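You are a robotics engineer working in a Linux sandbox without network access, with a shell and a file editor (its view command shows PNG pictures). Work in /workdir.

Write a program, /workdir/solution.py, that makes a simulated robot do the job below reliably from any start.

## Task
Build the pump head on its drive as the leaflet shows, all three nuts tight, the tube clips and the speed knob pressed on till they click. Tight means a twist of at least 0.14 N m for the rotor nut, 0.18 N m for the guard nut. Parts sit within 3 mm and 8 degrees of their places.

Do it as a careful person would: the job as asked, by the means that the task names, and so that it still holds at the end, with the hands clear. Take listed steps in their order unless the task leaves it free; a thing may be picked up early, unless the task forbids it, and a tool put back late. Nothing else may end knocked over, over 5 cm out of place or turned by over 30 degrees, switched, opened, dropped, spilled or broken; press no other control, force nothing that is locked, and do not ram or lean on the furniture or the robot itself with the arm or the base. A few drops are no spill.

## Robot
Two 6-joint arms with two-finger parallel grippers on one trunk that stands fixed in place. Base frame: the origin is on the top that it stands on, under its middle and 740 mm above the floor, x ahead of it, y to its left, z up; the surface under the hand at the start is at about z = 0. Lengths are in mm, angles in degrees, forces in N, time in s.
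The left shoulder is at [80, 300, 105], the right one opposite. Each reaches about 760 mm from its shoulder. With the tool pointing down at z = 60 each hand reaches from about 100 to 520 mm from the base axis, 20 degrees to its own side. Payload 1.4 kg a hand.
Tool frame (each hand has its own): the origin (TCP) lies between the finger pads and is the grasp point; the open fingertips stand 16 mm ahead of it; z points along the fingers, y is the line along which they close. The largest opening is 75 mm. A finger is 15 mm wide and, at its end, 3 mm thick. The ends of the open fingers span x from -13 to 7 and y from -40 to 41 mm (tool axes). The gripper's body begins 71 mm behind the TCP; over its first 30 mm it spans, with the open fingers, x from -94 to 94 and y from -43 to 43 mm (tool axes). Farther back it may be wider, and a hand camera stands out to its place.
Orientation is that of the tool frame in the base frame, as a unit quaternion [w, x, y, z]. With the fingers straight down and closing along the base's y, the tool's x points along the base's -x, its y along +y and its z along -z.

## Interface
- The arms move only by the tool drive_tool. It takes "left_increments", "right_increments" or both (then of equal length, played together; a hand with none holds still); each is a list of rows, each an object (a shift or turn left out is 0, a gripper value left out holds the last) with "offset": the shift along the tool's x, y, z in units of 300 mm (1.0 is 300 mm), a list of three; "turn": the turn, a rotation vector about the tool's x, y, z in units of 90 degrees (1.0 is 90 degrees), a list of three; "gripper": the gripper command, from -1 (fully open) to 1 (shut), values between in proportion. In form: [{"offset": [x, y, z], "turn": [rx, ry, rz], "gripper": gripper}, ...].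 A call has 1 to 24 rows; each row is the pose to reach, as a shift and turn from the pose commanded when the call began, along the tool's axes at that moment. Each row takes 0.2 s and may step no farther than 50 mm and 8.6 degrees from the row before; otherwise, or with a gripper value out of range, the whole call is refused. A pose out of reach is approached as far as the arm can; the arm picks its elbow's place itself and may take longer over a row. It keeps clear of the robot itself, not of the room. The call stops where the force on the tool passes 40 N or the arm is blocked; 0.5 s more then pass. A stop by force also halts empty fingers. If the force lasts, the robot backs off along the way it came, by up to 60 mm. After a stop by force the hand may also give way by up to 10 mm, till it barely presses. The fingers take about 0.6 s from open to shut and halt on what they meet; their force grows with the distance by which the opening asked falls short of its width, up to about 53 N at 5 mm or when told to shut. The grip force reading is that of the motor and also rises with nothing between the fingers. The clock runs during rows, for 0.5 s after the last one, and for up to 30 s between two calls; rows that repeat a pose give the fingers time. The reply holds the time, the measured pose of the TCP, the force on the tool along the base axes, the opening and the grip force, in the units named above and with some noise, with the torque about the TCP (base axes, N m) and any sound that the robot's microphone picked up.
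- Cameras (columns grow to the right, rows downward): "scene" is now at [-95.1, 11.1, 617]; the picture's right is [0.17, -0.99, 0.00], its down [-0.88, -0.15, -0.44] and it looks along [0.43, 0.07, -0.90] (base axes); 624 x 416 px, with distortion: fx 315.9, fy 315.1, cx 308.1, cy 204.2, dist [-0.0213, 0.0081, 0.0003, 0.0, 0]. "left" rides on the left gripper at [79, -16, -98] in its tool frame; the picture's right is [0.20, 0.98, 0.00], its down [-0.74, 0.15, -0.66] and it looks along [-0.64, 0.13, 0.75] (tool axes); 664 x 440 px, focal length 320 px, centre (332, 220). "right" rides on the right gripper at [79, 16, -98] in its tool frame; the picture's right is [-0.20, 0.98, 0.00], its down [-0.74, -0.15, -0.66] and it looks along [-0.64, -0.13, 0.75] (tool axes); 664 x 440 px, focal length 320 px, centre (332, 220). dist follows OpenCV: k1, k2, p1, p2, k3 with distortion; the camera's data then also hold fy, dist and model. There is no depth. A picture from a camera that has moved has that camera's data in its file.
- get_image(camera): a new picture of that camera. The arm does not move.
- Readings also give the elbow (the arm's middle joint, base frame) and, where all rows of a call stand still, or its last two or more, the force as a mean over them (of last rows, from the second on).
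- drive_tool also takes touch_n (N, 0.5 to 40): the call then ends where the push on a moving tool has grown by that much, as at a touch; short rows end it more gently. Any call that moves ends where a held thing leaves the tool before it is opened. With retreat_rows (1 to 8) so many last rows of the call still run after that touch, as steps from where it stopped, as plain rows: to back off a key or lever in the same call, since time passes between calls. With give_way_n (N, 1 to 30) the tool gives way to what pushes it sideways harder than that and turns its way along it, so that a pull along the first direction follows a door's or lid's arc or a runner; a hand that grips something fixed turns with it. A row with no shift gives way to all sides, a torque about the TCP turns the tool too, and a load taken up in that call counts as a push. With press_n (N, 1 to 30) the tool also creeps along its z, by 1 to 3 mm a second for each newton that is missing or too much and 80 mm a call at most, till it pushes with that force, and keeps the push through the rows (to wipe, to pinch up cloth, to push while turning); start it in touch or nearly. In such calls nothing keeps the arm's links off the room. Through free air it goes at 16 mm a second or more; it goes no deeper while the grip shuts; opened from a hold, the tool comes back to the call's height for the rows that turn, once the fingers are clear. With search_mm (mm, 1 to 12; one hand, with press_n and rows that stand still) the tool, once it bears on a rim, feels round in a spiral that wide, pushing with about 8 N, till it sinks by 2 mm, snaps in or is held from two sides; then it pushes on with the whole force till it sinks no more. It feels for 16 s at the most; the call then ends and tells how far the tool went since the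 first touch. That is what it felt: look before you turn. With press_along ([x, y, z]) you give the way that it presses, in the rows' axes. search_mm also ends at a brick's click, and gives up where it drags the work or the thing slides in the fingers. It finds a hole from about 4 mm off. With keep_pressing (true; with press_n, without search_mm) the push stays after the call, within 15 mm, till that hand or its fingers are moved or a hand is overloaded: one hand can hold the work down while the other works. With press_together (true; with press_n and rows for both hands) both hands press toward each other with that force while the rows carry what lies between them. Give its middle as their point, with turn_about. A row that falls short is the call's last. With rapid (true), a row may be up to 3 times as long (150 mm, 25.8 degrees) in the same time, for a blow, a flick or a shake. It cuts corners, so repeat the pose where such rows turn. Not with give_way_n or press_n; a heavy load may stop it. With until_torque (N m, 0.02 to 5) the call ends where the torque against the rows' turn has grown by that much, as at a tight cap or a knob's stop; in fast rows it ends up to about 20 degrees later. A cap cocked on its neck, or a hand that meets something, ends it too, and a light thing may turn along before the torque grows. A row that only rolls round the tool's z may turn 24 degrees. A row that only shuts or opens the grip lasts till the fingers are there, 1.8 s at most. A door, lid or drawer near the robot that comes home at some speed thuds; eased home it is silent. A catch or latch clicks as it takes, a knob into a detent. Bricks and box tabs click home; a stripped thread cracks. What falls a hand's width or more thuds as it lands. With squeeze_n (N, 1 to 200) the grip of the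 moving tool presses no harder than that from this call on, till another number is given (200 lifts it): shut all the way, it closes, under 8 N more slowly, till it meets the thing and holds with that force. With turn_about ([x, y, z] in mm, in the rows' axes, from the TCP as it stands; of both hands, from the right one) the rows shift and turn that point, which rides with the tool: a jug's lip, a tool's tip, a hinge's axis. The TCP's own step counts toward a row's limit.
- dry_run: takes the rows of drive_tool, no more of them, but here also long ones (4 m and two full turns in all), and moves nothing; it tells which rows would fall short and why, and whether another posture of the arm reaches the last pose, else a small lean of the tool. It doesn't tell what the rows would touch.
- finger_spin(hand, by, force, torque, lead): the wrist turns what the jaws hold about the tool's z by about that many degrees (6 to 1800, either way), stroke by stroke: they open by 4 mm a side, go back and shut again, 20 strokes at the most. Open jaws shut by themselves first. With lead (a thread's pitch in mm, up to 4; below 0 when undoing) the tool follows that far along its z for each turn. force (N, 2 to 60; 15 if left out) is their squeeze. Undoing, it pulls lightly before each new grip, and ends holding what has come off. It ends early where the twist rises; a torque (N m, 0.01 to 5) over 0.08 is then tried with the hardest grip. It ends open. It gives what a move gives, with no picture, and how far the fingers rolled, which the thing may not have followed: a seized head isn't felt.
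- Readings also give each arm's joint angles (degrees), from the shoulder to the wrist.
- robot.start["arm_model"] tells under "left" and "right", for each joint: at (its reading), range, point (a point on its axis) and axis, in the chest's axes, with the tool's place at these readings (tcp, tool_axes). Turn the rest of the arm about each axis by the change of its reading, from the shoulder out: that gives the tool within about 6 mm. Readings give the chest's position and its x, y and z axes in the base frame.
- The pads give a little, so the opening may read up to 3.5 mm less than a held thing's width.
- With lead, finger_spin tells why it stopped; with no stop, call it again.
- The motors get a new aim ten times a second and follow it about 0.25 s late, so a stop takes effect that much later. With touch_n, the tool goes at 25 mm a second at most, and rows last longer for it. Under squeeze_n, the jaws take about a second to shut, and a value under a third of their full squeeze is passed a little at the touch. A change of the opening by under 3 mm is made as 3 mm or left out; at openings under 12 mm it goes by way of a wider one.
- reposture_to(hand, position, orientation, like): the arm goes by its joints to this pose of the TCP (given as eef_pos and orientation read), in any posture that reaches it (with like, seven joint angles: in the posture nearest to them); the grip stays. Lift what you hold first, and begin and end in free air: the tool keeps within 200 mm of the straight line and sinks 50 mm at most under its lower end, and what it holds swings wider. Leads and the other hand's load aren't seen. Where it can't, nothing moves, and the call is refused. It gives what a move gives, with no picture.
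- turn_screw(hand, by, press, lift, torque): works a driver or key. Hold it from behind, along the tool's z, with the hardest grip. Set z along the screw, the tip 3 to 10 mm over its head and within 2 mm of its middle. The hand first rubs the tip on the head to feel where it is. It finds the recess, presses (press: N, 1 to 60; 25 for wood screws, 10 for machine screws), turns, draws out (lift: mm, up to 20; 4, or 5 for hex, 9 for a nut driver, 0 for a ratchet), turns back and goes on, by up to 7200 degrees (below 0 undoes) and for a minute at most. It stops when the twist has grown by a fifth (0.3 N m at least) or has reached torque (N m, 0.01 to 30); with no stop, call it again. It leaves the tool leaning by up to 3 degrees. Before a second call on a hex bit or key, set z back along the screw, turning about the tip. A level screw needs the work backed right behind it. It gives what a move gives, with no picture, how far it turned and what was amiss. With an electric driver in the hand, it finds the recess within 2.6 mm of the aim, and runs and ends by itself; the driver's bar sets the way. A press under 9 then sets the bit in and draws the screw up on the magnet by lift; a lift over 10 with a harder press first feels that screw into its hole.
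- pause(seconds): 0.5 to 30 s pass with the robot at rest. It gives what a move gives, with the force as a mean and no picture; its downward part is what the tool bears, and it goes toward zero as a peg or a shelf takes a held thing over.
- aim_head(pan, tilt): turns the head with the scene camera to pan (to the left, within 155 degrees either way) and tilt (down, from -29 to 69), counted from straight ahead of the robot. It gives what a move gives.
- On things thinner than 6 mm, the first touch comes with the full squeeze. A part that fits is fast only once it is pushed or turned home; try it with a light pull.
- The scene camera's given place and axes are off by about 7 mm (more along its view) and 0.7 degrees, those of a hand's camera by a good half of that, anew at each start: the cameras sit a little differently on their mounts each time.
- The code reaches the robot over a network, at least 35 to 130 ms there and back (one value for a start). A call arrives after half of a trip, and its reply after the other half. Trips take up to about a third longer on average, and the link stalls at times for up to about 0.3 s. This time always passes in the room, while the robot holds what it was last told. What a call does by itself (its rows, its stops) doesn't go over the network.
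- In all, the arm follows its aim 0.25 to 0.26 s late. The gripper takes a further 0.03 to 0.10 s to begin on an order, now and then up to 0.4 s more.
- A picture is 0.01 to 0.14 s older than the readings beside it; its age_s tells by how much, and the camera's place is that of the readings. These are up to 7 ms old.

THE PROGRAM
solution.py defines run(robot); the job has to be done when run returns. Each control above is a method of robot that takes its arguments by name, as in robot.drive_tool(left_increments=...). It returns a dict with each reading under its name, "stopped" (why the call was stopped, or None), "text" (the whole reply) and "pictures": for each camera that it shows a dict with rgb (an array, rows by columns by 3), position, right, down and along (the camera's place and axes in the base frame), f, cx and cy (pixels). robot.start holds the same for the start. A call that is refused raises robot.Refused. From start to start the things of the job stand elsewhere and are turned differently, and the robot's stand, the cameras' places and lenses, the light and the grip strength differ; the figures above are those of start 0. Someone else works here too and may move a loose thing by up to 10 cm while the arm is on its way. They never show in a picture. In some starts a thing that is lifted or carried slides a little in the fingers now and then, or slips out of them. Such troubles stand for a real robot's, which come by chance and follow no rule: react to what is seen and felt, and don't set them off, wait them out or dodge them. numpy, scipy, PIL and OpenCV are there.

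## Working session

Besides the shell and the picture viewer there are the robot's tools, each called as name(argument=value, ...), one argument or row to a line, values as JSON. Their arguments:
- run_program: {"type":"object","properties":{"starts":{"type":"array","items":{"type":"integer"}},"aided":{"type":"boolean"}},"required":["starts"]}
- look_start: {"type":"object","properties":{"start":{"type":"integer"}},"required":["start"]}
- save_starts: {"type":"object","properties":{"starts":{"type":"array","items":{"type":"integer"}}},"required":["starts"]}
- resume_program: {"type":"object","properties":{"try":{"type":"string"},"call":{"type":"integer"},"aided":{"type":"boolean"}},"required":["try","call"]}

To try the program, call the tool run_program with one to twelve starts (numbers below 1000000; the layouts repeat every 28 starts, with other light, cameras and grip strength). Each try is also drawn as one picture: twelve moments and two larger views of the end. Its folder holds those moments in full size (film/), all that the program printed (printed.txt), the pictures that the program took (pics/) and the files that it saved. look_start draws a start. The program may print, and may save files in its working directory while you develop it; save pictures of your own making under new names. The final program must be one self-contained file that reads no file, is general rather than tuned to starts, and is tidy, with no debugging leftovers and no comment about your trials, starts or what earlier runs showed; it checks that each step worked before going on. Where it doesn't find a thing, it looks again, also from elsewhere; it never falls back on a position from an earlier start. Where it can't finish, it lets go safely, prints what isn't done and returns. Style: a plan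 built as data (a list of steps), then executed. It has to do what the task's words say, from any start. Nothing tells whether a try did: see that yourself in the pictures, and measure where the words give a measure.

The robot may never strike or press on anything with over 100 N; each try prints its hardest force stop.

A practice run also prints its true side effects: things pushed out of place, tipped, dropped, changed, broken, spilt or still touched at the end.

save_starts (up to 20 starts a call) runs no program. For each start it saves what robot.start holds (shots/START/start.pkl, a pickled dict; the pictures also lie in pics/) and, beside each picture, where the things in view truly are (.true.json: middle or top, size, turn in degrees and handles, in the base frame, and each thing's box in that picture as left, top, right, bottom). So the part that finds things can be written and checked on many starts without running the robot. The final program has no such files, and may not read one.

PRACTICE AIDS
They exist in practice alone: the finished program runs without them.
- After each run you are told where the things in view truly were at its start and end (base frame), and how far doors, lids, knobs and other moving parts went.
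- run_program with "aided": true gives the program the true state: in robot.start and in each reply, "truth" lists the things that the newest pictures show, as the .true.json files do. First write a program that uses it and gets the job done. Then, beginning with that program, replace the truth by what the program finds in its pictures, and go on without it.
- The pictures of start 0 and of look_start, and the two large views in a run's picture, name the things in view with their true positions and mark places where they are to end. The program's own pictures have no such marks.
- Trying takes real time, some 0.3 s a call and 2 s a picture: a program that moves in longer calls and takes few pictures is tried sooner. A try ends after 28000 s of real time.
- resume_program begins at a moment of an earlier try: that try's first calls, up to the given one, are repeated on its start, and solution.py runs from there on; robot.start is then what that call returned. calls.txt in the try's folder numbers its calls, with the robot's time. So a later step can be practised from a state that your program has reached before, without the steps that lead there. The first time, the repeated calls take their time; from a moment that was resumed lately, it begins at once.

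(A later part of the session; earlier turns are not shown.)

run_program(
  starts=[88,92,93,98,99,100],
  aided=true,
)

```text
start 88: the program ran to its end; ended at 258 s after 191 calls; force stops 0; side effects: none; picture: runs/012_start88/film.png
truly, at the start (base frame, mm): pump drive middle [379.0, 76.0, 57.0], turned -87.0 degrees; pump rotor middle [344.0, 299.0, 17.0], turned 100.0 degrees; rotor plate middle [245.0, 269.0, 4.0], turned 103.0 degrees; tube track middle [398.0, 439.0, 19.0], turned 115.0 degrees; rotor guard middle [237.0, 87.0, 14.0], turned -92.0 degrees; roller middle [170.0, 7.0, 9.0], turned 165.0 degrees; roller middle [444.0, -76.0, 9.0], turned 132.0 degrees; roller middle [279.0, -72.0, 9.0], turned 12.0 degrees; roller middle [330.0, -139.0, 23.0], turned -42.0 degrees; rotor nut middle [504.0, -221.0, 8.0], turned 48.0 degrees; guard nut middle [217.0, -54.0, 8.0], turned 108.0 degrees; guard nut middle [351.0, -74.0, 8.0], turned 59.0 degrees; blue tube clip middle [169.0, -240.0, 8.0], turned -147.0 degrees; red tube clip middle [482.0, -289.0, 8.0], turned -63.0 degrees; speed knob middle [292.0, -309.0, 10.0], turned -108.0 degrees; collection tube middle [385.0, -365.0, 42.0], turned -90.0 degrees
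truly, at the end (base frame, mm): pump drive middle [379.0, 76.0, 57.0], turned -87.0 degrees; pump rotor middle [387.0, 103.0, 72.0], turned -178.0 degrees; rotor plate middle [387.0, 103.0, 86.0], turned -178.0 degrees; tube track middle [398.0, 439.0, 19.0], turned 115.0 degrees; rotor guard middle [237.0, 87.0, 14.0], turned -92.0 degrees; roller middle [170.0, 7.0, 9.0], turned 165.0 degrees; roller middle [444.0, -76.0, 9.0], turned 132.0 degrees; roller middle [279.0, -72.0, 9.0], turned 12.0 degrees; roller middle [330.0, -139.0, 23.0], turned -42.0 degrees; rotor nut middle [388.0, 104.0, 101.0], turned -4.0 degrees; guard nut middle [217.0, -54.0, 8.0], turned 108.0 degrees; guard nut middle [351.0, -74.0, 8.0], turned 59.0 degrees; blue tube clip middle [169.0, -240.0, 8.0], turned -147.0 degrees; red tube clip middle [482.0, -289.0, 8.0], turned -63.0 degrees; speed knob middle [292.0, -309.0, 10.0], turned -108.0 degrees; collection tube middle [309.0, -365.0, 42.0], turned -90.0 degrees

start 92: the program ran to its end; ended at 299 s after 209 calls; force stops 0; side effects: none; picture: runs/012_start92/film.png
truly, at the start (base frame, mm): pump drive middle [365.0, 115.0, 57.0], turned -88.0 degrees; pump rotor middle [180.0, 243.0, 17.0], turned 27.0 degrees; rotor plate middle [247.0, 358.0, 4.0], turned 50.0 degrees; tube track middle [404.0, 330.0, 19.0], turned -168.0 degrees; rotor guard middle [215.0, 113.0, 14.0], turned -83.0 degrees; roller middle [243.0, -96.0, 9.0], turned 83.0 degrees; roller middle [353.0, -289.0, 9.0], turned -180.0 degrees; roller middle [534.0, -157.0, 9.0], turned 72.0 degrees; roller middle [492.0, -229.0, 9.0], turned -40.0 degrees; rotor nut middle [183.0, -20.0, 8.0], turned 159.0 degrees; guard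 nut middle [366.0, -70.0, 8.0], turned -173.0 degrees; guard nut middle [189.0, -145.0, 8.0], turned -51.0 degrees; blue tube clip middle [270.0, -41.0, 8.0], turned -1.0 degrees; red tube clip middle [191.0, -78.0, 8.0], turned -77.0 degrees; speed knob middle [474.0, 39.0, 10.0], turned 177.0 degrees; collection tube middle [385.0, -365.0, 42.0], turned -90.0 degrees
truly, at the end (base frame, mm): pump drive middle [365.0, 115.0, 57.0], turned -88.0 degrees; pump rotor middle [374.0, 142.0, 72.0], turned 2.0 degrees; rotor plate middle [374.0, 142.0, 86.0], turned 91.0 degrees; tube track middle [404.0, 330.0, 19.0], turned -168.0 degrees; rotor guard middle [215.0, 113.0, 14.0], turned -83.0 degrees; roller middle [243.0, -96.0, 9.0], turned 83.0 degrees; roller middle [353.0, -289.0, 9.0], turned -180.0 degrees; roller middle [534.0, -157.0, 9.0], turned 72.0 degrees; roller middle [492.0, -229.0, 9.0], turned -40.0 degrees; rotor nut middle [374.0, 142.0, 102.0], turned -92.0 degrees; guard nut middle [366.0, -70.0, 8.0], turned -173.0 degrees; guard nut middle [189.0, -145.0, 8.0], turned -51.0 degrees; blue tube clip middle [270.0, -41.0, 8.0], turned -1.0 degrees; red tube clip middle [191.0, -78.0, 8.0], turned -77.0 degrees; speed knob middle [474.0, 39.0, 10.0], turned 177.0 degrees; collection tube middle [309.0, -365.0, 42.0], turned -90.0 degrees

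start 93: the program ran to its end; ended at 238 s after 178 calls; force stops 0; side effects: none; picture: runs/012_start93/film.png
truly, at the start (base frame, mm): pump drive middle [365.0, 73.0, 57.0], turned -90.0 degrees; pump rotor middle [151.0, 154.0, 17.0], turned 96.0 degrees; rotor plate middle [365.0, 480.0, 4.0], turned 105.0 degrees; tube track middle [487.0, 438.0, 19.0], turned -112.0 degrees; rotor guard middle [198.0, 6.0, 14.0], turned -93.0 degrees; roller middle [276.0, -102.0, 9.0], turned 95.0 degrees; roller middle [378.0, -272.0, 9.0], turned 99.0 degrees; roller middle [439.0, -191.0, 23.0], turned 31.0 degrees; roller middle [191.0, -132.0, 9.0], turned 123.0 degrees; rotor nut middle [473.0, -3.0, 8.0], turned -21.0 degrees; guard nut middle [239.0, -163.0, 8.0], turned 159.0 degrees; guard nut middle [257.0, -255.0, 8.0], turned -74.0 degrees; blue tube clip middle [407.0, -72.0, 8.0], turned 118.0 degrees; red tube clip middle [323.0, -287.0, 8.0], turned 85.0 degrees; speed knob middle [502.0, -164.0, 10.0], turned -164.0 degrees; collection tube middle [385.0, -365.0, 42.0], turned -90.0 degrees
truly, at the end (base frame, mm): pump drive middle [365.0, 73.0, 57.0], turned -90.0 degrees; pump rotor middle [151.0, 154.0, 17.0], turned 96.0 degrees; rotor plate middle [365.0, 480.0, 4.0], turned 105.0 degrees; tube track middle [384.0, 100.0, 74.0], turned -90.0 degrees; rotor guard middle [375.0, 99.0, 96.0], turned -90.0 degrees; roller middle [276.0, -102.0, 9.0], turned 95.0 degrees; roller middle [378.0, -272.0, 9.0], turned 99.0 degrees; roller middle [439.0, -191.0, 23.0], turned 31.0 degrees; roller middle [191.0, -132.0, 9.0], turned 123.0 degrees; rotor nut middle [473.0, -3.0, 8.0], turned -21.0 degrees; guard nut middle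 [239.0, -163.0, 8.0], turned 159.0 degrees; guard nut middle [375.0, 164.0, 114.0], turned 1.0 degrees; blue tube clip middle [407.0, -72.0, 8.0], turned 118.0 degrees; red tube clip middle [323.0, -287.0, 8.0], turned 85.0 degrees; speed knob middle [502.0, -164.0, 10.0], turned -164.0 degrees; pump leaflet middle [609.0, 87.0, 133.0], turned -92.0 degrees
  ~~~~~~~~~~~~~~^^^^^^^^^^^^
  File "solution.py", line 1185, in line_rows
    raise Setback("a straight move is out of the arm's reach")
<run_path>.Setback: a straight move is out of the arm's reach

start 98: the program ran to its end; ended at 267 s after 171 calls; force stops 0; side effects: ph drive is still touched; ph guard is still touched; ph clip red is still touched; picture: runs/012_start98/film.png
truly, at the start (base frame, mm): pump drive middle [365.0, -27.0, 57.0], turned -90.0 degrees; pump rotor middle [243.0, 136.0, 17.0], turned 9.0 degrees; rotor plate middle [369.0, 161.0, 4.0], turned -70.0 degrees; tube track middle [475.0, 342.0, 19.0], turned 126.0 degrees; rotor guard middle [225.0, 1.0, 14.0], turned -94.0 degrees; roller middle [199.0, -253.0, 9.0], turned -157.0 degrees; roller middle [277.0, -48.0, 9.0], turned -153.0 degrees; roller middle [233.0, -202.0, 9.0], turned 174.0 degrees; roller middle [475.0, -152.0, 9.0], turned -112.0 degrees; rotor nut middle [214.0, -332.0, 8.0], turned 98.0 degrees; guard nut middle [204.0, -150.0, 8.0], turned 106.0 degrees; guard nut middle [533.0, -323.0, 8.0], turned 145.0 degrees; blue tube clip middle [416.0, -165.0, 8.0], turned -38.0 degrees; red tube clip middle [478.0, -397.0, 8.0], turned 126.0 degrees; speed knob middle [325.0, -369.0, 10.0], turned -121.0 degrees; peg board middle [385.0, -275.0, 11.0], turned -90.0 degrees
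truly, at the end (base frame, mm): pump drive middle [365.0, -28.0, 57.0], turned -90.0 degrees; pump rotor middle [243.0, 136.0, 17.0], turned 9.0 degrees; rotor plate middle [369.0, 161.0, 4.0], turned -70.0 degrees; tube track middle [475.0, 342.0, 19.0], turned 126.0 degrees; rotor guard middle [228.0, 1.0, 14.0], turned -91.0 degrees; roller middle [199.0, -253.0, 9.0], turned -157.0 degrees; roller middle [277.0, -48.0, 9.0], turned -153.0 degrees; roller middle [233.0, -202.0, 9.0], turned 174.0 degrees; roller middle [475.0, -152.0, 9.0], turned -112.0 degrees; rotor nut middle [214.0, -332.0, 8.0], turned 98.0 degrees; guard nut middle [204.0, -150.0, 8.0], turned 106.0 degrees; guard nut middle [533.0, -323.0, 8.0], turned 145.0 degrees; blue tube clip middle [162.0, -161.0, 8.0], turned 39.0 degrees; red tube clip middle [313.0, -26.0, 73.0], turned 89.0 degrees; speed knob middle [325.0, -369.0, 10.0], turned -121.0 degrees; collection tube middle [309.0, -465.0, 42.0], turned -90.0 degrees

start 99: the program ran to its end; ended at 260 s after 193 calls; force stops 0; side effects: none; picture: runs/012_start99/film.png
truly, at the start (base frame, mm): pump drive middle [373.0, 81.0, 57.0], turned -101.0 degrees; pump rotor middle [160.0, 234.0, 17.0], turned 106.0 degrees; rotor plate middle [122.0, 78.0, 4.0], turned 102.0 degrees; tube track middle [326.0, 393.0, 19.0], turned -106.0 degrees; rotor guard middle [225.0, 102.0, 14.0], turned -92.0 degrees; roller middle [461.0, -284.0, 9.0], turned -65.0 degrees; roller middle [208.0, -185.0, 9.0], turned 140.0 degrees; roller middle [260.0, -155.0, 9.0], turned -174.0 degrees; roller middle [321.0, -305.0, 9.0], turned 65.0 degrees; rotor nut middle [391.0, -299.0, 8.0], turned -117.0 degrees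; guard nut middle [232.0, -263.0, 8.0], turned 15.0 degrees; guard nut middle [225.0, -88.0, 8.0], turned -134.0 degrees; blue tube clip middle [539.0, -185.0, 8.0], turned 52.0 degrees; red tube clip middle [106.0, -20.0, 8.0], turned 74.0 degrees; speed knob middle [379.0, -204.0, 24.0], turned 168.0 degrees; collection tube middle [385.0, -365.0, 42.0], turned -90.0 degrees
truly, at the end (base frame, mm): pump drive middle [373.0, 81.0, 57.0], turned -101.0 degrees; pump rotor middle [160.0, 234.0, 17.0], turned 106.0 degrees; rotor plate middle [122.0, 78.0, 4.0], turned 102.0 degrees; tube track middle [326.0, 393.0, 19.0], turned -106.0 degrees; rotor guard middle [224.0, 102.0, 14.0], turned -94.0 degrees; roller middle [461.0, -284.0, 9.0], turned -65.0 degrees; roller middle [208.0, -185.0, 9.0], turned 140.0 degrees; roller middle [260.0, -155.0, 9.0], turned -174.0 degrees; guard nut middle [225.0, -88.0, 8.0], turned -134.0 degrees; blue tube clip middle [332.0, 143.0, 73.0], turned 78.0 degrees; red tube clip middle [323.0, 92.0, 73.0], turned 79.0 degrees; guard rest middle [225.0, 102.0, 5.0], turned -92.0 degrees; peg board middle [386.0, -158.0, 11.0], turned -87.0 degrees; pump leaflet middle [609.0, 195.0, 133.0], turned -86.0 degrees; green connector middle [145.0, 749.0, 7.0], turned -6.0 degrees

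start 100: the program ran to its end; ended at 372 s after 244 calls; force stops 2, the hardest at 42 N; side effects: none; picture: runs/012_start100/film.png
truly, at the start (base frame, mm): pump drive middle [365.0, -27.0, 57.0], turned -90.0 degrees; pump rotor middle [404.0, 327.0, 17.0], turned 122.0 degrees; rotor plate middle [220.0, 143.0, 4.0], turned 24.0 degrees; tube track middle [398.0, 204.0, 19.0], turned 166.0 degrees; rotor guard middle [224.0, 16.0, 14.0], turned -91.0 degrees; roller middle [161.0, -170.0, 9.0], turned -97.0 degrees; roller middle [159.0, 9.0, 9.0], turned -45.0 degrees; roller middle [235.0, -292.0, 9.0], turned 103.0 degrees; roller middle [319.0, -255.0, 23.0], turned 55.0 degrees; rotor nut middle [513.0, -272.0, 8.0], turned -166.0 degrees; guard nut middle [261.0, -138.0, 8.0], turned -117.0 degrees; guard nut middle [252.0, -389.0, 8.0], turned 38.0 degrees; blue tube clip middle [377.0, -169.0, 8.0], turned -35.0 degrees; red tube clip middle [175.0, -242.0, 8.0], turned -98.0 degrees; speed knob middle [418.0, -340.0, 24.0], turned -23.0 degrees; peg board middle [385.0, -275.0, 11.0], turned -90.0 degrees
truly, at the end (base frame, mm): pump drive middle [365.0, -27.0, 57.0], turned -90.0 degrees; pump rotor middle [404.0, 327.0, 17.0], turned 122.0 degrees; rotor plate middle [220.0, 143.0, 4.0], turned 24.0 degrees; tube track middle [398.0, 204.0, 19.0], turned 166.0 degrees; rotor guard middle [226.0, 16.0, 14.0], turned -92.0 degrees; roller middle [161.0, -170.0, 9.0], turned -97.0 degrees; roller middle [159.0, 9.0, 9.0], turned -45.0 degrees; roller middle [235.0, -292.0, 9.0], turned 103.0 degrees; rotor nut middle [513.0, -272.0, 8.0], turned -166.0 degrees; guard nut middle [252.0, -389.0, 8.0], turned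 38.0 degrees; blue tube clip middle [314.0, 26.0, 72.0], turned 90.0 degrees; red tube clip middle [313.0, -26.0, 72.0], turned 90.0 degrees; speed knob middle [418.0, -340.0, 24.0], turned -23.0 degrees; guard rest middle [224.0, 16.0, 5.0], turned -91.0 degrees; peg board middle [385.0, -275.0, 11.0], turned -90.0 degrees; pump leaflet middle [605.0, -28.0, 133.0], turned -89.0 degrees
```

```bash
cd /workdir/runs; for s in 88 92 93 98 99 100; do echo == $s; grep -E "JUDGE|SETBACK|RSS|END|search" 012_start$s/notes.txt | cut -c1-330; done; grep -v "   see" 012_start88/notes.txt | tail -n 75 | cut -c1-190
```

```text
== 88
[7 t10 p3]    search drive:390,72 leaflet:591,89 board:393,-182 rack:393,-373 rotor:355,296 roller 1:465,-81 roller 2:296,-75 roller 3:184,6 roller 4:349,-147 plate:256,268 rotor nut:522,-229 track:413,438 blue clip:181,-250 red clip:489,-295 guard:246,85 guard nut 1:223,-54 guard nut 2:296,-311 knob:368,-81
[36 t53 p12]    search rotor:349,295 roller 1:459,-81 roller 2:290,-78 roller 3:178,6 roller 4:340,-147 plate:250,267 rotor nut:513,-229 track:407,437 blue clip:172,-247 red clip:477,-295 guard:240,84 guard nut 1:215,-57 guard nut 2:284,-307 knob:362,-78
[36 t53 p12] JUDGE leaflet(515,85,-3) board(388,-181,90) rack(387,-373,89) GUARDNUT2:284,-307y0 KNOB:362,-78y0
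[191 t258 p40] RSS 347
[191 t258 p40] END cpu 24
== 92
[7 t11 p3]    search drive:370,115 leaflet:590,125 board:384,-176 rack:384,-366 rotor:185,246 roller 1:543,-160 roller 2:501,-232 roller 3:359,-292 roller 4:248,-99 plate:254,362 rotor nut:184,-15 track:412,332 blue clip:269,-36 red clip:184,-75 guard:218,116 guard nut 1:181,-142 guard nut 2:284,-115 knob:371,-75
[36 t57 p12]    search rotor:183,245 roller 1:540,-163 roller 2:498,-235 roller 3:356,-292 roller 4:248,-96 plate:252,361 rotor nut:184,-15 track:410,331 blue clip:269,-39 red clip:184,-78 guard:216,112 guard nut 1:181,-142 guard nut 2:356,-69 knob:634,-109
[36 t57 p12] JUDGE leaflet(525,127,-2) board(383,-176,89) rack(383,-366,89) KNOB:634,-109y0
[209 t299 p44] RSS 347
[209 t299 p44] END cpu 23
== 93
[7 t10 p3]    search drive:358,67 leaflet:572,80 board:372,-181 rack:370,-369 rotor:143,153 roller 1:374,-274 roller 2:267,-103 roller 3:437,-194 roller 4:190,-136 plate:364,478 rotor nut:200,-64 track:486,433 blue clip:398,-75 red clip:311,-283 guard:188,3 guard nut 1:245,-253 guard nut 2:227,-160 knob:498,-169
[36 t53 p12]    search rotor:145,150 roller 1:374,-280 roller 2:272,-106 roller 3:187,-136 roller 4:437,-197 plate:364,475 rotor nut:197,-67 track:487,432 blue clip:401,-78 red clip:308,-289 guard:190,0 guard nut 1:242,-256 guard nut 2:227,-166 knob:501,-172
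[36 t53 p12] JUDGE leaflet(512,84,-3) board(377,-182,90) rack(376,-372,89) ROTORNUT:197,-67y0
[178 t238 p40] RSS 350
[178 t238 p40] END cpu 24
== 98
[7 t10 p3]    search drive:366,-21 leaflet:588,-25 board:385,-268 rack:388,-458 rotor:242,144 roller 1:208,-250 roller 2:242,-199 roller 3:486,-145 roller 4:MISSING plate:370,170 rotor nut:206,79 track:476,354 blue clip:425,-157 red clip:486,-386 guard:224,8 guard nut 1:543,-314 guard nut 2:208,-145 knob:338,-371
[37 t58 p12]    search rotor:243,144 roller 1:202,-250 roller 2:236,-199 roller 3:483,-148 roller 4:MISSING plate:370,170 rotor nut:203,76 track:475,353 blue clip:419,-157 red clip:477,-386 guard:224,7 guard nut 1:202,-145 guard nut 2:534,-314 knob:332,-368
[37 t58 p12] JUDGE leaflet(520,-27,-0) board(386,-268,90) rack(390,-462,90) roller4:- ROTORNUT:203,76y0
[46 t71 p15]    search rotor:243,144 roller 1:202,-250 roller 2:236,-199 roller 3:483,-148 roller 4:MISSING plate:370,170 rotor nut:203,76 track:474,353 blue clip:419,-157 red clip:477,-386 guard:224,7 guard nut 1:202,-145 guard nut 2:534,-314 knob:392,-154
[56 t89 p18]    search rotor:245,144 roller 1:202,-250 roller 2:239,-199 roller 3:486,-148 roller 4:MISSING plate:372,170 rotor nut:203,76 track:477,353 blue clip:419,-157 red clip:477,-386 guard:227,7 guard nut 1:202,-145 guard nut 2:534,-314 knob:187,30
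[65 t104 p21]    search rotor:243,144 roller 1:205,-250 roller 2:239,-199 roller 3:486,-148 roller 4:MISSING plate:371,170 rotor nut:206,76 track:476,354 blue clip:422,-157 red clip:480,-386 guard:225,8 guard nut 1:205,-145 guard nut 2:537,-314 knob:176,-53
[74 t118 p24]    search rotor:243,144 roller 1:486,-148 roller 2:205,-250 roller 3:239,-199 roller 4:MISSING plate:371,171 rotor nut:203,76 track:475,354 blue clip:419,-160 red clip:480,-386 guard:225,8 guard nut 1:205,-145 guard nut 2:537,-314 knob:486,292
[80 t126 p26] SETBACK the knob was not found
[111 t174 p31] SETBACK the blue clip has moved
[171 t267 p42] RSS 348
[171 t267 p42] END cpu 41
== 99
[7 t10 p3]    search drive:375,80 leaflet:581,191 board:385,-161 rack:384,-364 rotor:161,234 roller 1:468,-280 roller 2:326,-301 roller 3:266,-151 roller 4:211,-181 plate:122,78 rotor nut:386,-289 track:330,394 blue clip:537,-178 red clip:106,-12 guard:225,103 guard nut 1:367,-194 guard nut 2:227,-253 knob:323,395
[36 t52 p12]    search rotor:160,234 roller 1:465,-286 roller 2:323,-304 roller 3:211,-184 roller 4:263,-154 plate:121,77 rotor nut:386,-295 track:328,394 blue clip:537,-184 red clip:103,-18 guard:225,103 guard nut 1:227,-259 guard nut 2:364,-197 knob:272,338
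[36 t52 p12] JUDGE leaflet(518,187,3) board(386,-160,93) rack(385,-364,90) GUARDNUT2:364,-197y0 KNOB:272,338y0
[45 t62 p15]    search rotor:160,233 roller 1:323,-307 roller 2:465,-286 roller 3:211,-187 roller 4:263,-157 plate:121,77 rotor nut:386,-295 track:328,394 blue clip:534,-184 red clip:103,-18 guard:224,102 guard nut 1:364,-200 guard nut 2:224,-259 knob:281,-209
[54 t74 p18]    search rotor:159,233 roller 1:465,-289 roller 2:323,-307 roller 3:211,-187 roller 4:263,-160 plate:121,76 rotor nut:386,-295 track:327,394 blue clip:537,-187 red clip:103,-21 guard:224,102 guard nut 1:224,-262 guard nut 2:217,-87 knob:275,-109
[63 t86 p21]    search rotor:159,233 roller 1:465,-289 roller 2:323,-310 roller 3:263,-160 roller 4:211,-190 plate:121,76 rotor nut:386,-295 track:327,394 blue clip:537,-187 red clip:103,-21 guard:224,101 guard nut 1:224,-262 guard nut 2:364,-200 knob:278,-162
[72 t98 p24]    search rotor:160,234 roller 1:468,-289 roller 2:326,-310 roller 3:263,-160 roller 4:211,-190 plate:121,76 rotor nut:386,-298 track:327,394 blue clip:534,-187 red clip:103,-21 guard:224,102 guard nut 1:224,-262 guard nut 2:217,-87 knob:317,410
[78 t107 p26] SETBACK the knob was not found
[193 t260 p44] RSS 361
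[193 t260 p44] END cpu 38
== 100
[7 t10 p3]    search drive:360,-30 leaflet:575,-29 board:377,-276 rack:378,-465 rotor:396,324 roller 1:157,6 roller 2:233,-292 roller 3:160,-172 roller 4:317,-256 plate:214,142 rotor nut:504,-268 track:397,204 blue clip:365,-172 red clip:163,-238 guard:219,14 guard nut 1:399,-327 guard nut 2:245,-377 knob:414,-336
[37 t61 p12]    search rotor:402,325 roller 1:157,9 roller 2:233,-295 roller 3:157,-172 roller 4:317,-262 plate:214,139 rotor nut:510,-274 track:399,201 blue clip:368,-175 red clip:160,-241 guard:219,11 guard nut 1:239,-389 guard nut 2:399,-333 knob:417,-339
[37 t61 p12] JUDGE leaflet(497,-41,1) board(379,-279,90) rack(378,-472,90) TRACK:399,201y26 GUARDNUT2:399,-333y0
[46 t76 p15]    search rotor:401,325 roller 1:157,6 roller 2:233,-298 roller 3:157,-178 roller 4:317,-265 plate:214,140 rotor nut:510,-277 track:396,201 blue clip:368,-178 red clip:160,-244 guard:218,12 guard nut 1:239,-392 guard nut 2:402,-336 knob:410,196
[55 t89 p18]    search rotor:401,324 roller 1:157,-178 roller 2:157,6 roller 3:233,-298 roller 4:317,-265 plate:213,138 rotor nut:510,-277 track:393,199 blue clip:368,-178 red clip:160,-244 guard:217,11 guard nut 1:239,-392 guard nut 2:399,-336 knob:347,-169
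[65 t107 p21]    search rotor:401,323 roller 1:154,3 roller 2:230,-301 roller 3:154,-178 roller 4:314,-265 plate:214,138 rotor nut:510,-280 track:395,200 blue clip:368,-178 red clip:160,-244 guard:218,11 guard nut 1:239,-395 guard nut 2:396,-339 knob:270,-283
[74 t120 p24]    search rotor:401,321 roller 1:154,3 roller 2:230,-301 roller 3:157,-178 roller 4:314,-265 plate:214,136 rotor nut:510,-280 track:394,197 blue clip:368,-178 red clip:157,-244 guard:218,9 guard nut 1:242,-398 guard nut 2:399,-339 knob:432,-206
[80 t130 p26] SETBACK the knob was not found
[244 t372 p56] RSS 352
[244 t372 p56] END cpu 47
[67 t92 p19]    identify plate True (0.83, 1.0) None [251.1 266.8   3.8] tilt 1.0
[67 t92 p19] leg left (50, (0, 0, 5), 10, 1) 29.0 7 0 [393.    98.97  80.44]
[75 t105 p20] grasp [-0.08 -0.27 -0.68  0.18 -0.2   0.12] [-0.4, 0.0, -0.5]
[85 t117 p23] miss [-0.14  0.21  0.32 -0.06  0.23 -0.04]
[86 t119 p23] down [ 0.12 -0.8  -6.95 -0.26 -0.06 -0.25] [2.4, -1.3, 1.1]
[87 t120 p23] sink -0.9 [-0.34 -0.67  1.3  -0.14 -0.17 -0.37] [0.8, 0.2, 3.0]
[90 t123 p24] placed dict_values([True, True]) [-0.08 -0.31  1.08  0.05  0.29 -0.51]
[90 t123 p24] CHECKPOINT plate 90 cpu 20
[95 t129 p25]    identify rotor nut True (0.75, 1.0) brass [ 506.8 -228.     7.8] tilt 1.0
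[95 t129 p25]    identify red clip True (0.78, 1.0) red [ 483.6 -296.6    7.5] tilt 91.0
[95 t129 p25] leg right (26.6, (0, 0, 10), 30, 2) 30.4 7 0 [392.83  99.01  89.  ]
[102 t137 p26] grasp [-0.14 -0.62 -0.59  0.1  -0.25  0.28] [0.9, -0.4, 0.4]
[112 t149 p29] miss [ 1.06  0.09  0.37 -0.49 -0.31 -0.15]
[115 t153 p30] miss [ 0.28 -0.44 -0.65 -0.11  0.04 -0.04]
[116 t155 p30] down [-0.64 -0.42 -6.12  0.03  0.02 -0.11] [-0.7, 0.0, 0.7]
[117 t156 p30] pushed [-0.44 -0.22  6.75  0.01 -0.25 -0.31] F [0.5, 1.5, 1.7] M [-0.07, 0.12, -0.04] dq [ 0.07  0.28  0.54 -0.53 -0.01  0.28] o 24.6
[120 t158 p31] [([388.0, 104.0, 105.0], 99.0, 0)] [-0.33 -0.06  7.07  0.17 -0.82 -0.28]
[120 t158 p31] CHECKPOINT on 120 cpu 22
[120 t158 p31] sweep left 0 80.0 -140.0
[130 t173 p33] back [ 1.01  0.61  0.44 -0.15  0.17  0.66] F [2.2, -0.8, 0.8] M [0.0, 0.03, -0.05] dq [ 0.07 -0.15  0.02 -0.01  0.17  0.59] o 39.7
[131 t174 p33] gripped [ 1.44 -0.17  0.07  0.17  0.13  0.51] F [-0.1, 0.2, -0.1] M [-0.03, 0.09, -0.03] dq [ 0.16 -0.04 -0.03  0.24  0.05  0.35] o 24.6
[132 t178 p33] turned True -140 [ 1.41  0.58  0.81 -0.17  0.4  -0.  ] F [1.2, -0.2, 2.7] M [-0.03, 0.03, 0.04] dq [-0.03 -0.01  0.12  0.12 -0.36 -0.22] o 24.6
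[134 t179 p34] HEIGHT 6.24 [([388.0, 104.0, 104.0], -117.0, 0)] [([387.0, 103.0, 72.0], -178.0, 0)]
[135 t183 p34] back [ 1.49  1.04  0.55 -0.24  0.12  1.16] F [1.3, -1.0, 0.4] M [0.0, 0.01, 0.01] dq [ 0.19 -0.27  0.21 -0.07  0.23  0.93] o 39.7
[136 t185 p34] gripped [ 1.47 -0.06  0.89  0.09  0.23  0.52] F [0.1, -0.6, 0.6] M [0.0, 0.0, 0.02] dq [ 0.15 -0.06 -0.16  0.45  0.25  0.33] o 25.5
[137 t188 p34] turned True -139 [0.89 0.63 1.55 0.06 0.12 0.  ] F [-0.8, 2.4, -0.3] M [-0.07, -0.02, 0.06] dq [-0.05 -0.31  0.4  -0.14 -0.13 -0.45] o 24.9
[139 t189 p35] HEIGHT 5.72 [([388.0, 104.0, 103.0], 21.0, 0)] [([387.0, 103.0, 72.0], -178.0, 0)]
[140 t193 p35] back [1.48 1.84 0.73 0.01 0.18 0.71] F [1.9, -0.6, 0.8] M [0.02, 0.0, -0.03] dq [ 0.24  0.24 -0.49  0.43  0.21  0.45] o 40.0
[141 t195 p35] gripped [ 1.32 -0.15  0.66  0.33  0.14  0.4 ] F [1.6, 0.0, 0.2] M [0.03, -0.02, 0.03] dq [ 0.19  0.15 -0.35  0.68  0.09  0.19] o 25.8
[142 t199 p35] turned True -140 [ 1.44  0.53  1.33 -0.22  0.11 -0.  ] F [2.4, -0.3, 1.8] M [0.01, 0.0, 0.04] dq [-0.17  0.01  0.03  0.2  -0.07 -0.05] o 25.5
[144 t200 p36] HEIGHT 5.1 [([388.0, 104.0, 103.0], 160.0, 0)] [([387.0, 103.0, 72.0], -178.0, 0)]
[145 t204 p36] back [ 1.17  1.59  0.53 -0.16  0.07  1.12] F [0.1, -1.1, 0.4] M [0.0, 0.0, -0.01] dq [ 0.18 -0.04 -0.06  0.    0.15  0.92] o 39.7
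[146 t205 p36] gripped [ 1.32 -0.14  0.73  0.32  0.01  0.73] F [0.0, -0.1, 0.1] M [-0.01, -0.02, -0.01] dq [ 0.22  0.06 -0.23  0.51 -0.03  0.47] o 26.1
[147 t209 p36] turned True -140 [ 1.03  0.79  1.1  -0.22  0.47 -0.  ] F [2.1, -0.9, 2.0] M [0.05, 0.1, 0.01] dq [ 0.06  0.04 -0.02  0.29 -0.42 -0.26] o 26.1
[149 t210 p37] HEIGHT 4.61 [([388.0, 104.0, 102.0], -59.0, 0)] [([387.0, 103.0, 72.0], -178.0, 0)]
[150 t214 p37] back [ 0.37  0.6   0.13 -0.5  -0.04  1.03] F [1.0, -0.3, 0.8] M [0.04, 0.01, 0.02] dq [ 0.03 -0.54  0.71 -0.57  0.14  0.98] o 40.3
[151 t216 p37] gripped [ 0.69 -0.14  0.47  0.16  0.04  0.57] F [0.6, -1.3, 0.0] M [-0.01, -0.03, 0.01] dq [ 0.11 -0.03 -0.07  0.34  0.04  0.43] o 26.4
[152 t220 p37] turned True -140 [ 0.51  0.32  1.62 -0.12  0.13 -0.  ] F [-0.9, 2.2, 0.0] M [-0.05, -0.02, 0.03] dq [-0.02  0.   -0.03  0.16 -0.1  -0.19] o 26.4
[154 t220 p38] HEIGHT 4.02 [([388.0, 104.0, 102.0], 82.0, 0)] [([387.0, 103.0, 72.0], -178.0, 0)]
[154 t220 p38] CHECKPOINT seated 154 cpu 23
[156 t225 p38] hard [ 1.78 -0.22  1.16 -0.15  0.04  0.44] F [1.3, -1.1, -0.4] M [0.07, 0.16, -0.04] dq [ 0.3  -0.26  0.09  0.08  0.05  0.13] o 24.1
[157 t226 p38] step -3 at -2.7 [ 1.36 -0.12  1.11  0.15  0.14 -0.34] F [0.3, 0.2, 0.1] M [0.17, 0.27, 0.06] dq [ 0.14  0.22 -0.58  0.5   0.16 -0.48] o 24.1
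[158 t227 p38] step -6 at -6.1 [0.54 0.09 1.43 0.24 0.28 0.14] F [-1.2, 0.3, 0.4] M [0.16, 0.07, 0.06] dq [-0.05  0.22 -0.68  0.65  0.32  0.19] o 24.1
[159 t228 p38] step -9 at -8.7 [ 1.4   0.03  1.43  0.19  0.3  -0.35] F [0.2, -0.3, 0.8] M [0.22, 0.12, 0.07] dq [ 0.05  0.28 -0.78  0.62  0.33 -0.4 ] o 24.1
[160 t229 p38] step -12 at -11.9 [ 1.56  0.26  1.28  0.17  0.35 -0.07] F [-1.3, -0.1, 0.3] M [0.09, -0.04, 0.04] dq [ 0.05  0.26 -0.72  0.53  0.39 -0.12] o 24.1
[161 t230 p38] step -15 at -15.0 [ 1.26 -0.13  0.94  0.35  0.23  0.03] F [1.7, -1.9, 1.1] M [0.04, 0.06, 0.08] dq [ 0.04  0.33 -0.73  0.65  0.33 -0.02] o 24.1
[162 t231 p38] step -18 at -17.9 [ 1.48 -0.12  1.2   0.28  0.37 -0.15] F [0.6, -1.5, 0.8] M [0.26, 0.13, -0.01] dq [ 0.02  0.27 -0.73  0.58  0.45 -0.16] o 24.1
[163 t232 p38] step -21 at -20.2 [ 1.78 -0.04  1.25  0.28  0.28 -0.82] F [1.1, -0.2, 0.5] M [0.19, 0.22, 0.04] dq [ 0.05  0.47 -1.02  0.68  0.37 -0.87] o 24.1
[164 t233 p38] step -24 at -23.5 [ 1.66 -0.08  1.34  0.27  0.32 -0.49] F [0.5, -0.3, -0.1] M [0.28, 0.21, 0.0] dq [ 0.03  0.37 -0.91  0.63  0.41 -0.51] o 24.1
[165 t234 p38] step -27 at -26.6 [ 2.19 -0.34  1.24  0.43  0.17 -0.36] F [0.4, -0.8, 0.0] M [0.1, 0.2, 0.04] dq [ 0.13  0.58 -1.16  0.87  0.36 -0.5 ] o 24.1
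[166 t235 p38] step -30 at -30.0 [ 2.35 -0.35  1.24  0.22  0.5  -0.04] F [-1.0, -1.0, -0.2] M [-0.1, -0.06, 0.03] dq [ 0.09  0.19 -0.65  0.37  0.55 -0.12] o 24.1
[167 t236 p38] step -33 at -32.7 [ 2.01 -0.35  1.09  0.4   0.22 -0.32] F [2.8, -1.8, 0.1] M [0.27, 0.29, 0.04] dq [ 0.07  0.5  -1.03  0.72  0.42 -0.4 ] o 24.1
[168 t237 p38] step -36 at -35.7 [ 1.11  0.11  1.2   0.22  0.56 -0.28] F [0.9, -0.9, -0.1] M [0.05, -0.01, 0.01] dq [-0.15  0.08 -0.49  0.23  0.58 -0.14] o 24.1
[169 t238 p38] step -39 at -38.9 [ 1.95 -0.35  1.69  0.    0.43 -0.15] F [-2.3, 0.6, 0.0] M [-0.16, 0.06, 0.06] dq [ 0.1   0.02 -0.49  0.19  0.32 -0.25] o 24.1
[170 t239 p38] step -42 at -41.3 [ 2.   -0.48  1.44  0.24  0.26 -0.69] F [0.3, -0.8, 0.8] M [0.1, 0.16, 0.03] dq [ 0.05  0.39 -0.96  0.56  0.36 -0.74] o 24.1
[172 t240 p39] [([388.0, 104.0, 101.0], 42.0, 0)] [([387.0, 103.0, 72.0], -178.0, 0)] [([379.0, 76.0, 57.0], -87.0, 0)]
[174 t242 p39] hard [3.26 0.06 1.52 0.04 0.15 0.6 ] F [-0.3, 0.1, -0.3] M [0.01, -0.02, -0.01] dq [ 0.45  0.   -0.36  0.4   0.15  0.16] o 24.1
[175 t243 p39] step -3 at -3.2 [3.29 0.39 1.5  0.2  0.3  0.16] F [-1.0, -0.4, 0.0] M [0.13, 0.09, 0.02] dq [ 0.36  0.33 -0.84  0.68  0.33 -0.2 ] o 24.1
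[176 t244 p39] step -6 at -6.4 [ 3.18 -0.03  1.16  0.27  0.42  0.39] F [0.6, -1.2, 1.6] M [0.04, 0.02, 0.07] dq [ 0.29  0.26 -0.7   0.64  0.46  0.1 ] o 24.1
[177 t245 p39] step -9 at -8.9 [ 3.92  0.12  1.64  0.13  0.38 -0.1 ] F [-0.7, -0.3, 0.2] M [0.06, 0.04, 0.0] dq [ 0.4   0.31 -0.87  0.61  0.41 -0.5 ] o 24.1
[178 t246 p39] step -12 at -11.9 [ 3.68  0.18  1.66  0.06  0.54 -0.08] F [-2.1, -0.7, -0.9] M [-0.14, -0.2, 0.02] dq [ 0.29  0.23 -0.79  0.48  0.54 -0.37] o 24.1
[179 t247 p39] step -15 at -14.9 [ 4.18 -0.04  1.68  0.08  0.48 -0.09] F [-0.8, 0.1, 0.0] M [0.03, -0.11, 0.03] dq [ 0.39  0.28 -0.86  0.51  0.48 -0.48] o 24.1
[180 t248 p39] step -18 at -18.1 [3.57 0.34 1.34 0.19 0.58 0.1 ] F [0.1, -1.5, 0.0] M [0.01, 0.0, 0.06] dq [ 0.22  0.36 -0.93  0.53  0.61 -0.13] o 24.1
[181 t249 p39] step -21 at -21.0 [ 3.95  0.22  1.45  0.17  0.61 -0.01] F [-0.6, 0.1, -0.4] M [0.01, 0.0, 0.02] dq [ 0.26  0.38 -0.98  0.51  0.63 -0.26] o 24.1
[182 t250 p39] step -24 at -24.0 [3.89 0.35 1.43 0.06 0.61 0.  ] F [-2.2, 0.9, -0.4] M [-0.17, -0.21, 0.02] dq [ 0.25  0.3  -0.87  0.34  0.57 -0.24] o 24.1
[183 t251 p39] step -27 at -26.9 [ 3.39  0.26  1.41  0.13  0.8  -0.14] F [-2.0, 0.6, 0.7] M [0.05, 0.04, 0.01] dq [ 0.09  0.24 -0.81  0.28  0.76 -0.22] o 24.1
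[184 t252 p39] step -30 at -30.0 [ 4.26 -0.11  1.51  0.07  0.57 -0.04] F [-1.8, 0.3, 0.9] M [-0.02, 0.17, 0.01] dq [ 0.31  0.33 -0.92  0.34  0.52 -0.35] o 24.1
[185 t253 p39] step -33 at -32.9 [ 4.44 -0.21  1.31  0.03  0.72 -0.1 ] F [0.6, -0.5, 0.5] M [0.04, 0.12, 0.01] dq [ 0.29  0.25 -0.79  0.15  0.61 -0.38] o 24.1
[186 t254 p39] step -36 at -35.6 [ 4.11 -0.1   1.58  0.05  0.64 -0.4 ] F [-1.0, 0.2, 0.8] M [0.06, 0.01, 0.05] dq [ 0.23  0.35 -0.99  0.29  0.53 -0.62] o 24.1
[187 t255 p39] step -39 at -39.0 [ 3.76 -0.42  1.    0.16  0.81 -0.04] F [1.1, -1.9, -0.4] M [0.0, 0.0, 0.05] dq [ 0.15  0.15 -0.59  0.03  0.72 -0.18] o 24.1
[188 t256 p39] step -42 at -41.6 [ 3.24  0.09  1.04  0.05  0.81 -0.38] F [-0.6, 0.2, 0.5] M [-0.05, -0.14, 0.03] dq [ 0.04  0.12 -0.56 -0.09  0.62 -0.41] o 24.1
[190 t257 p40] [([388.0, 104.0, 101.0], -4.0, 0)] [([387.0, 103.0, 72.0], -178.0, 0)] [([379.0, 76.0, 57.0], -87.0, 0)]
[191 t258 p40] RSS 347
[191 t258 p40] CHECKPOINT end 191 cpu 24
[191 t258 p40] END cpu 24
```

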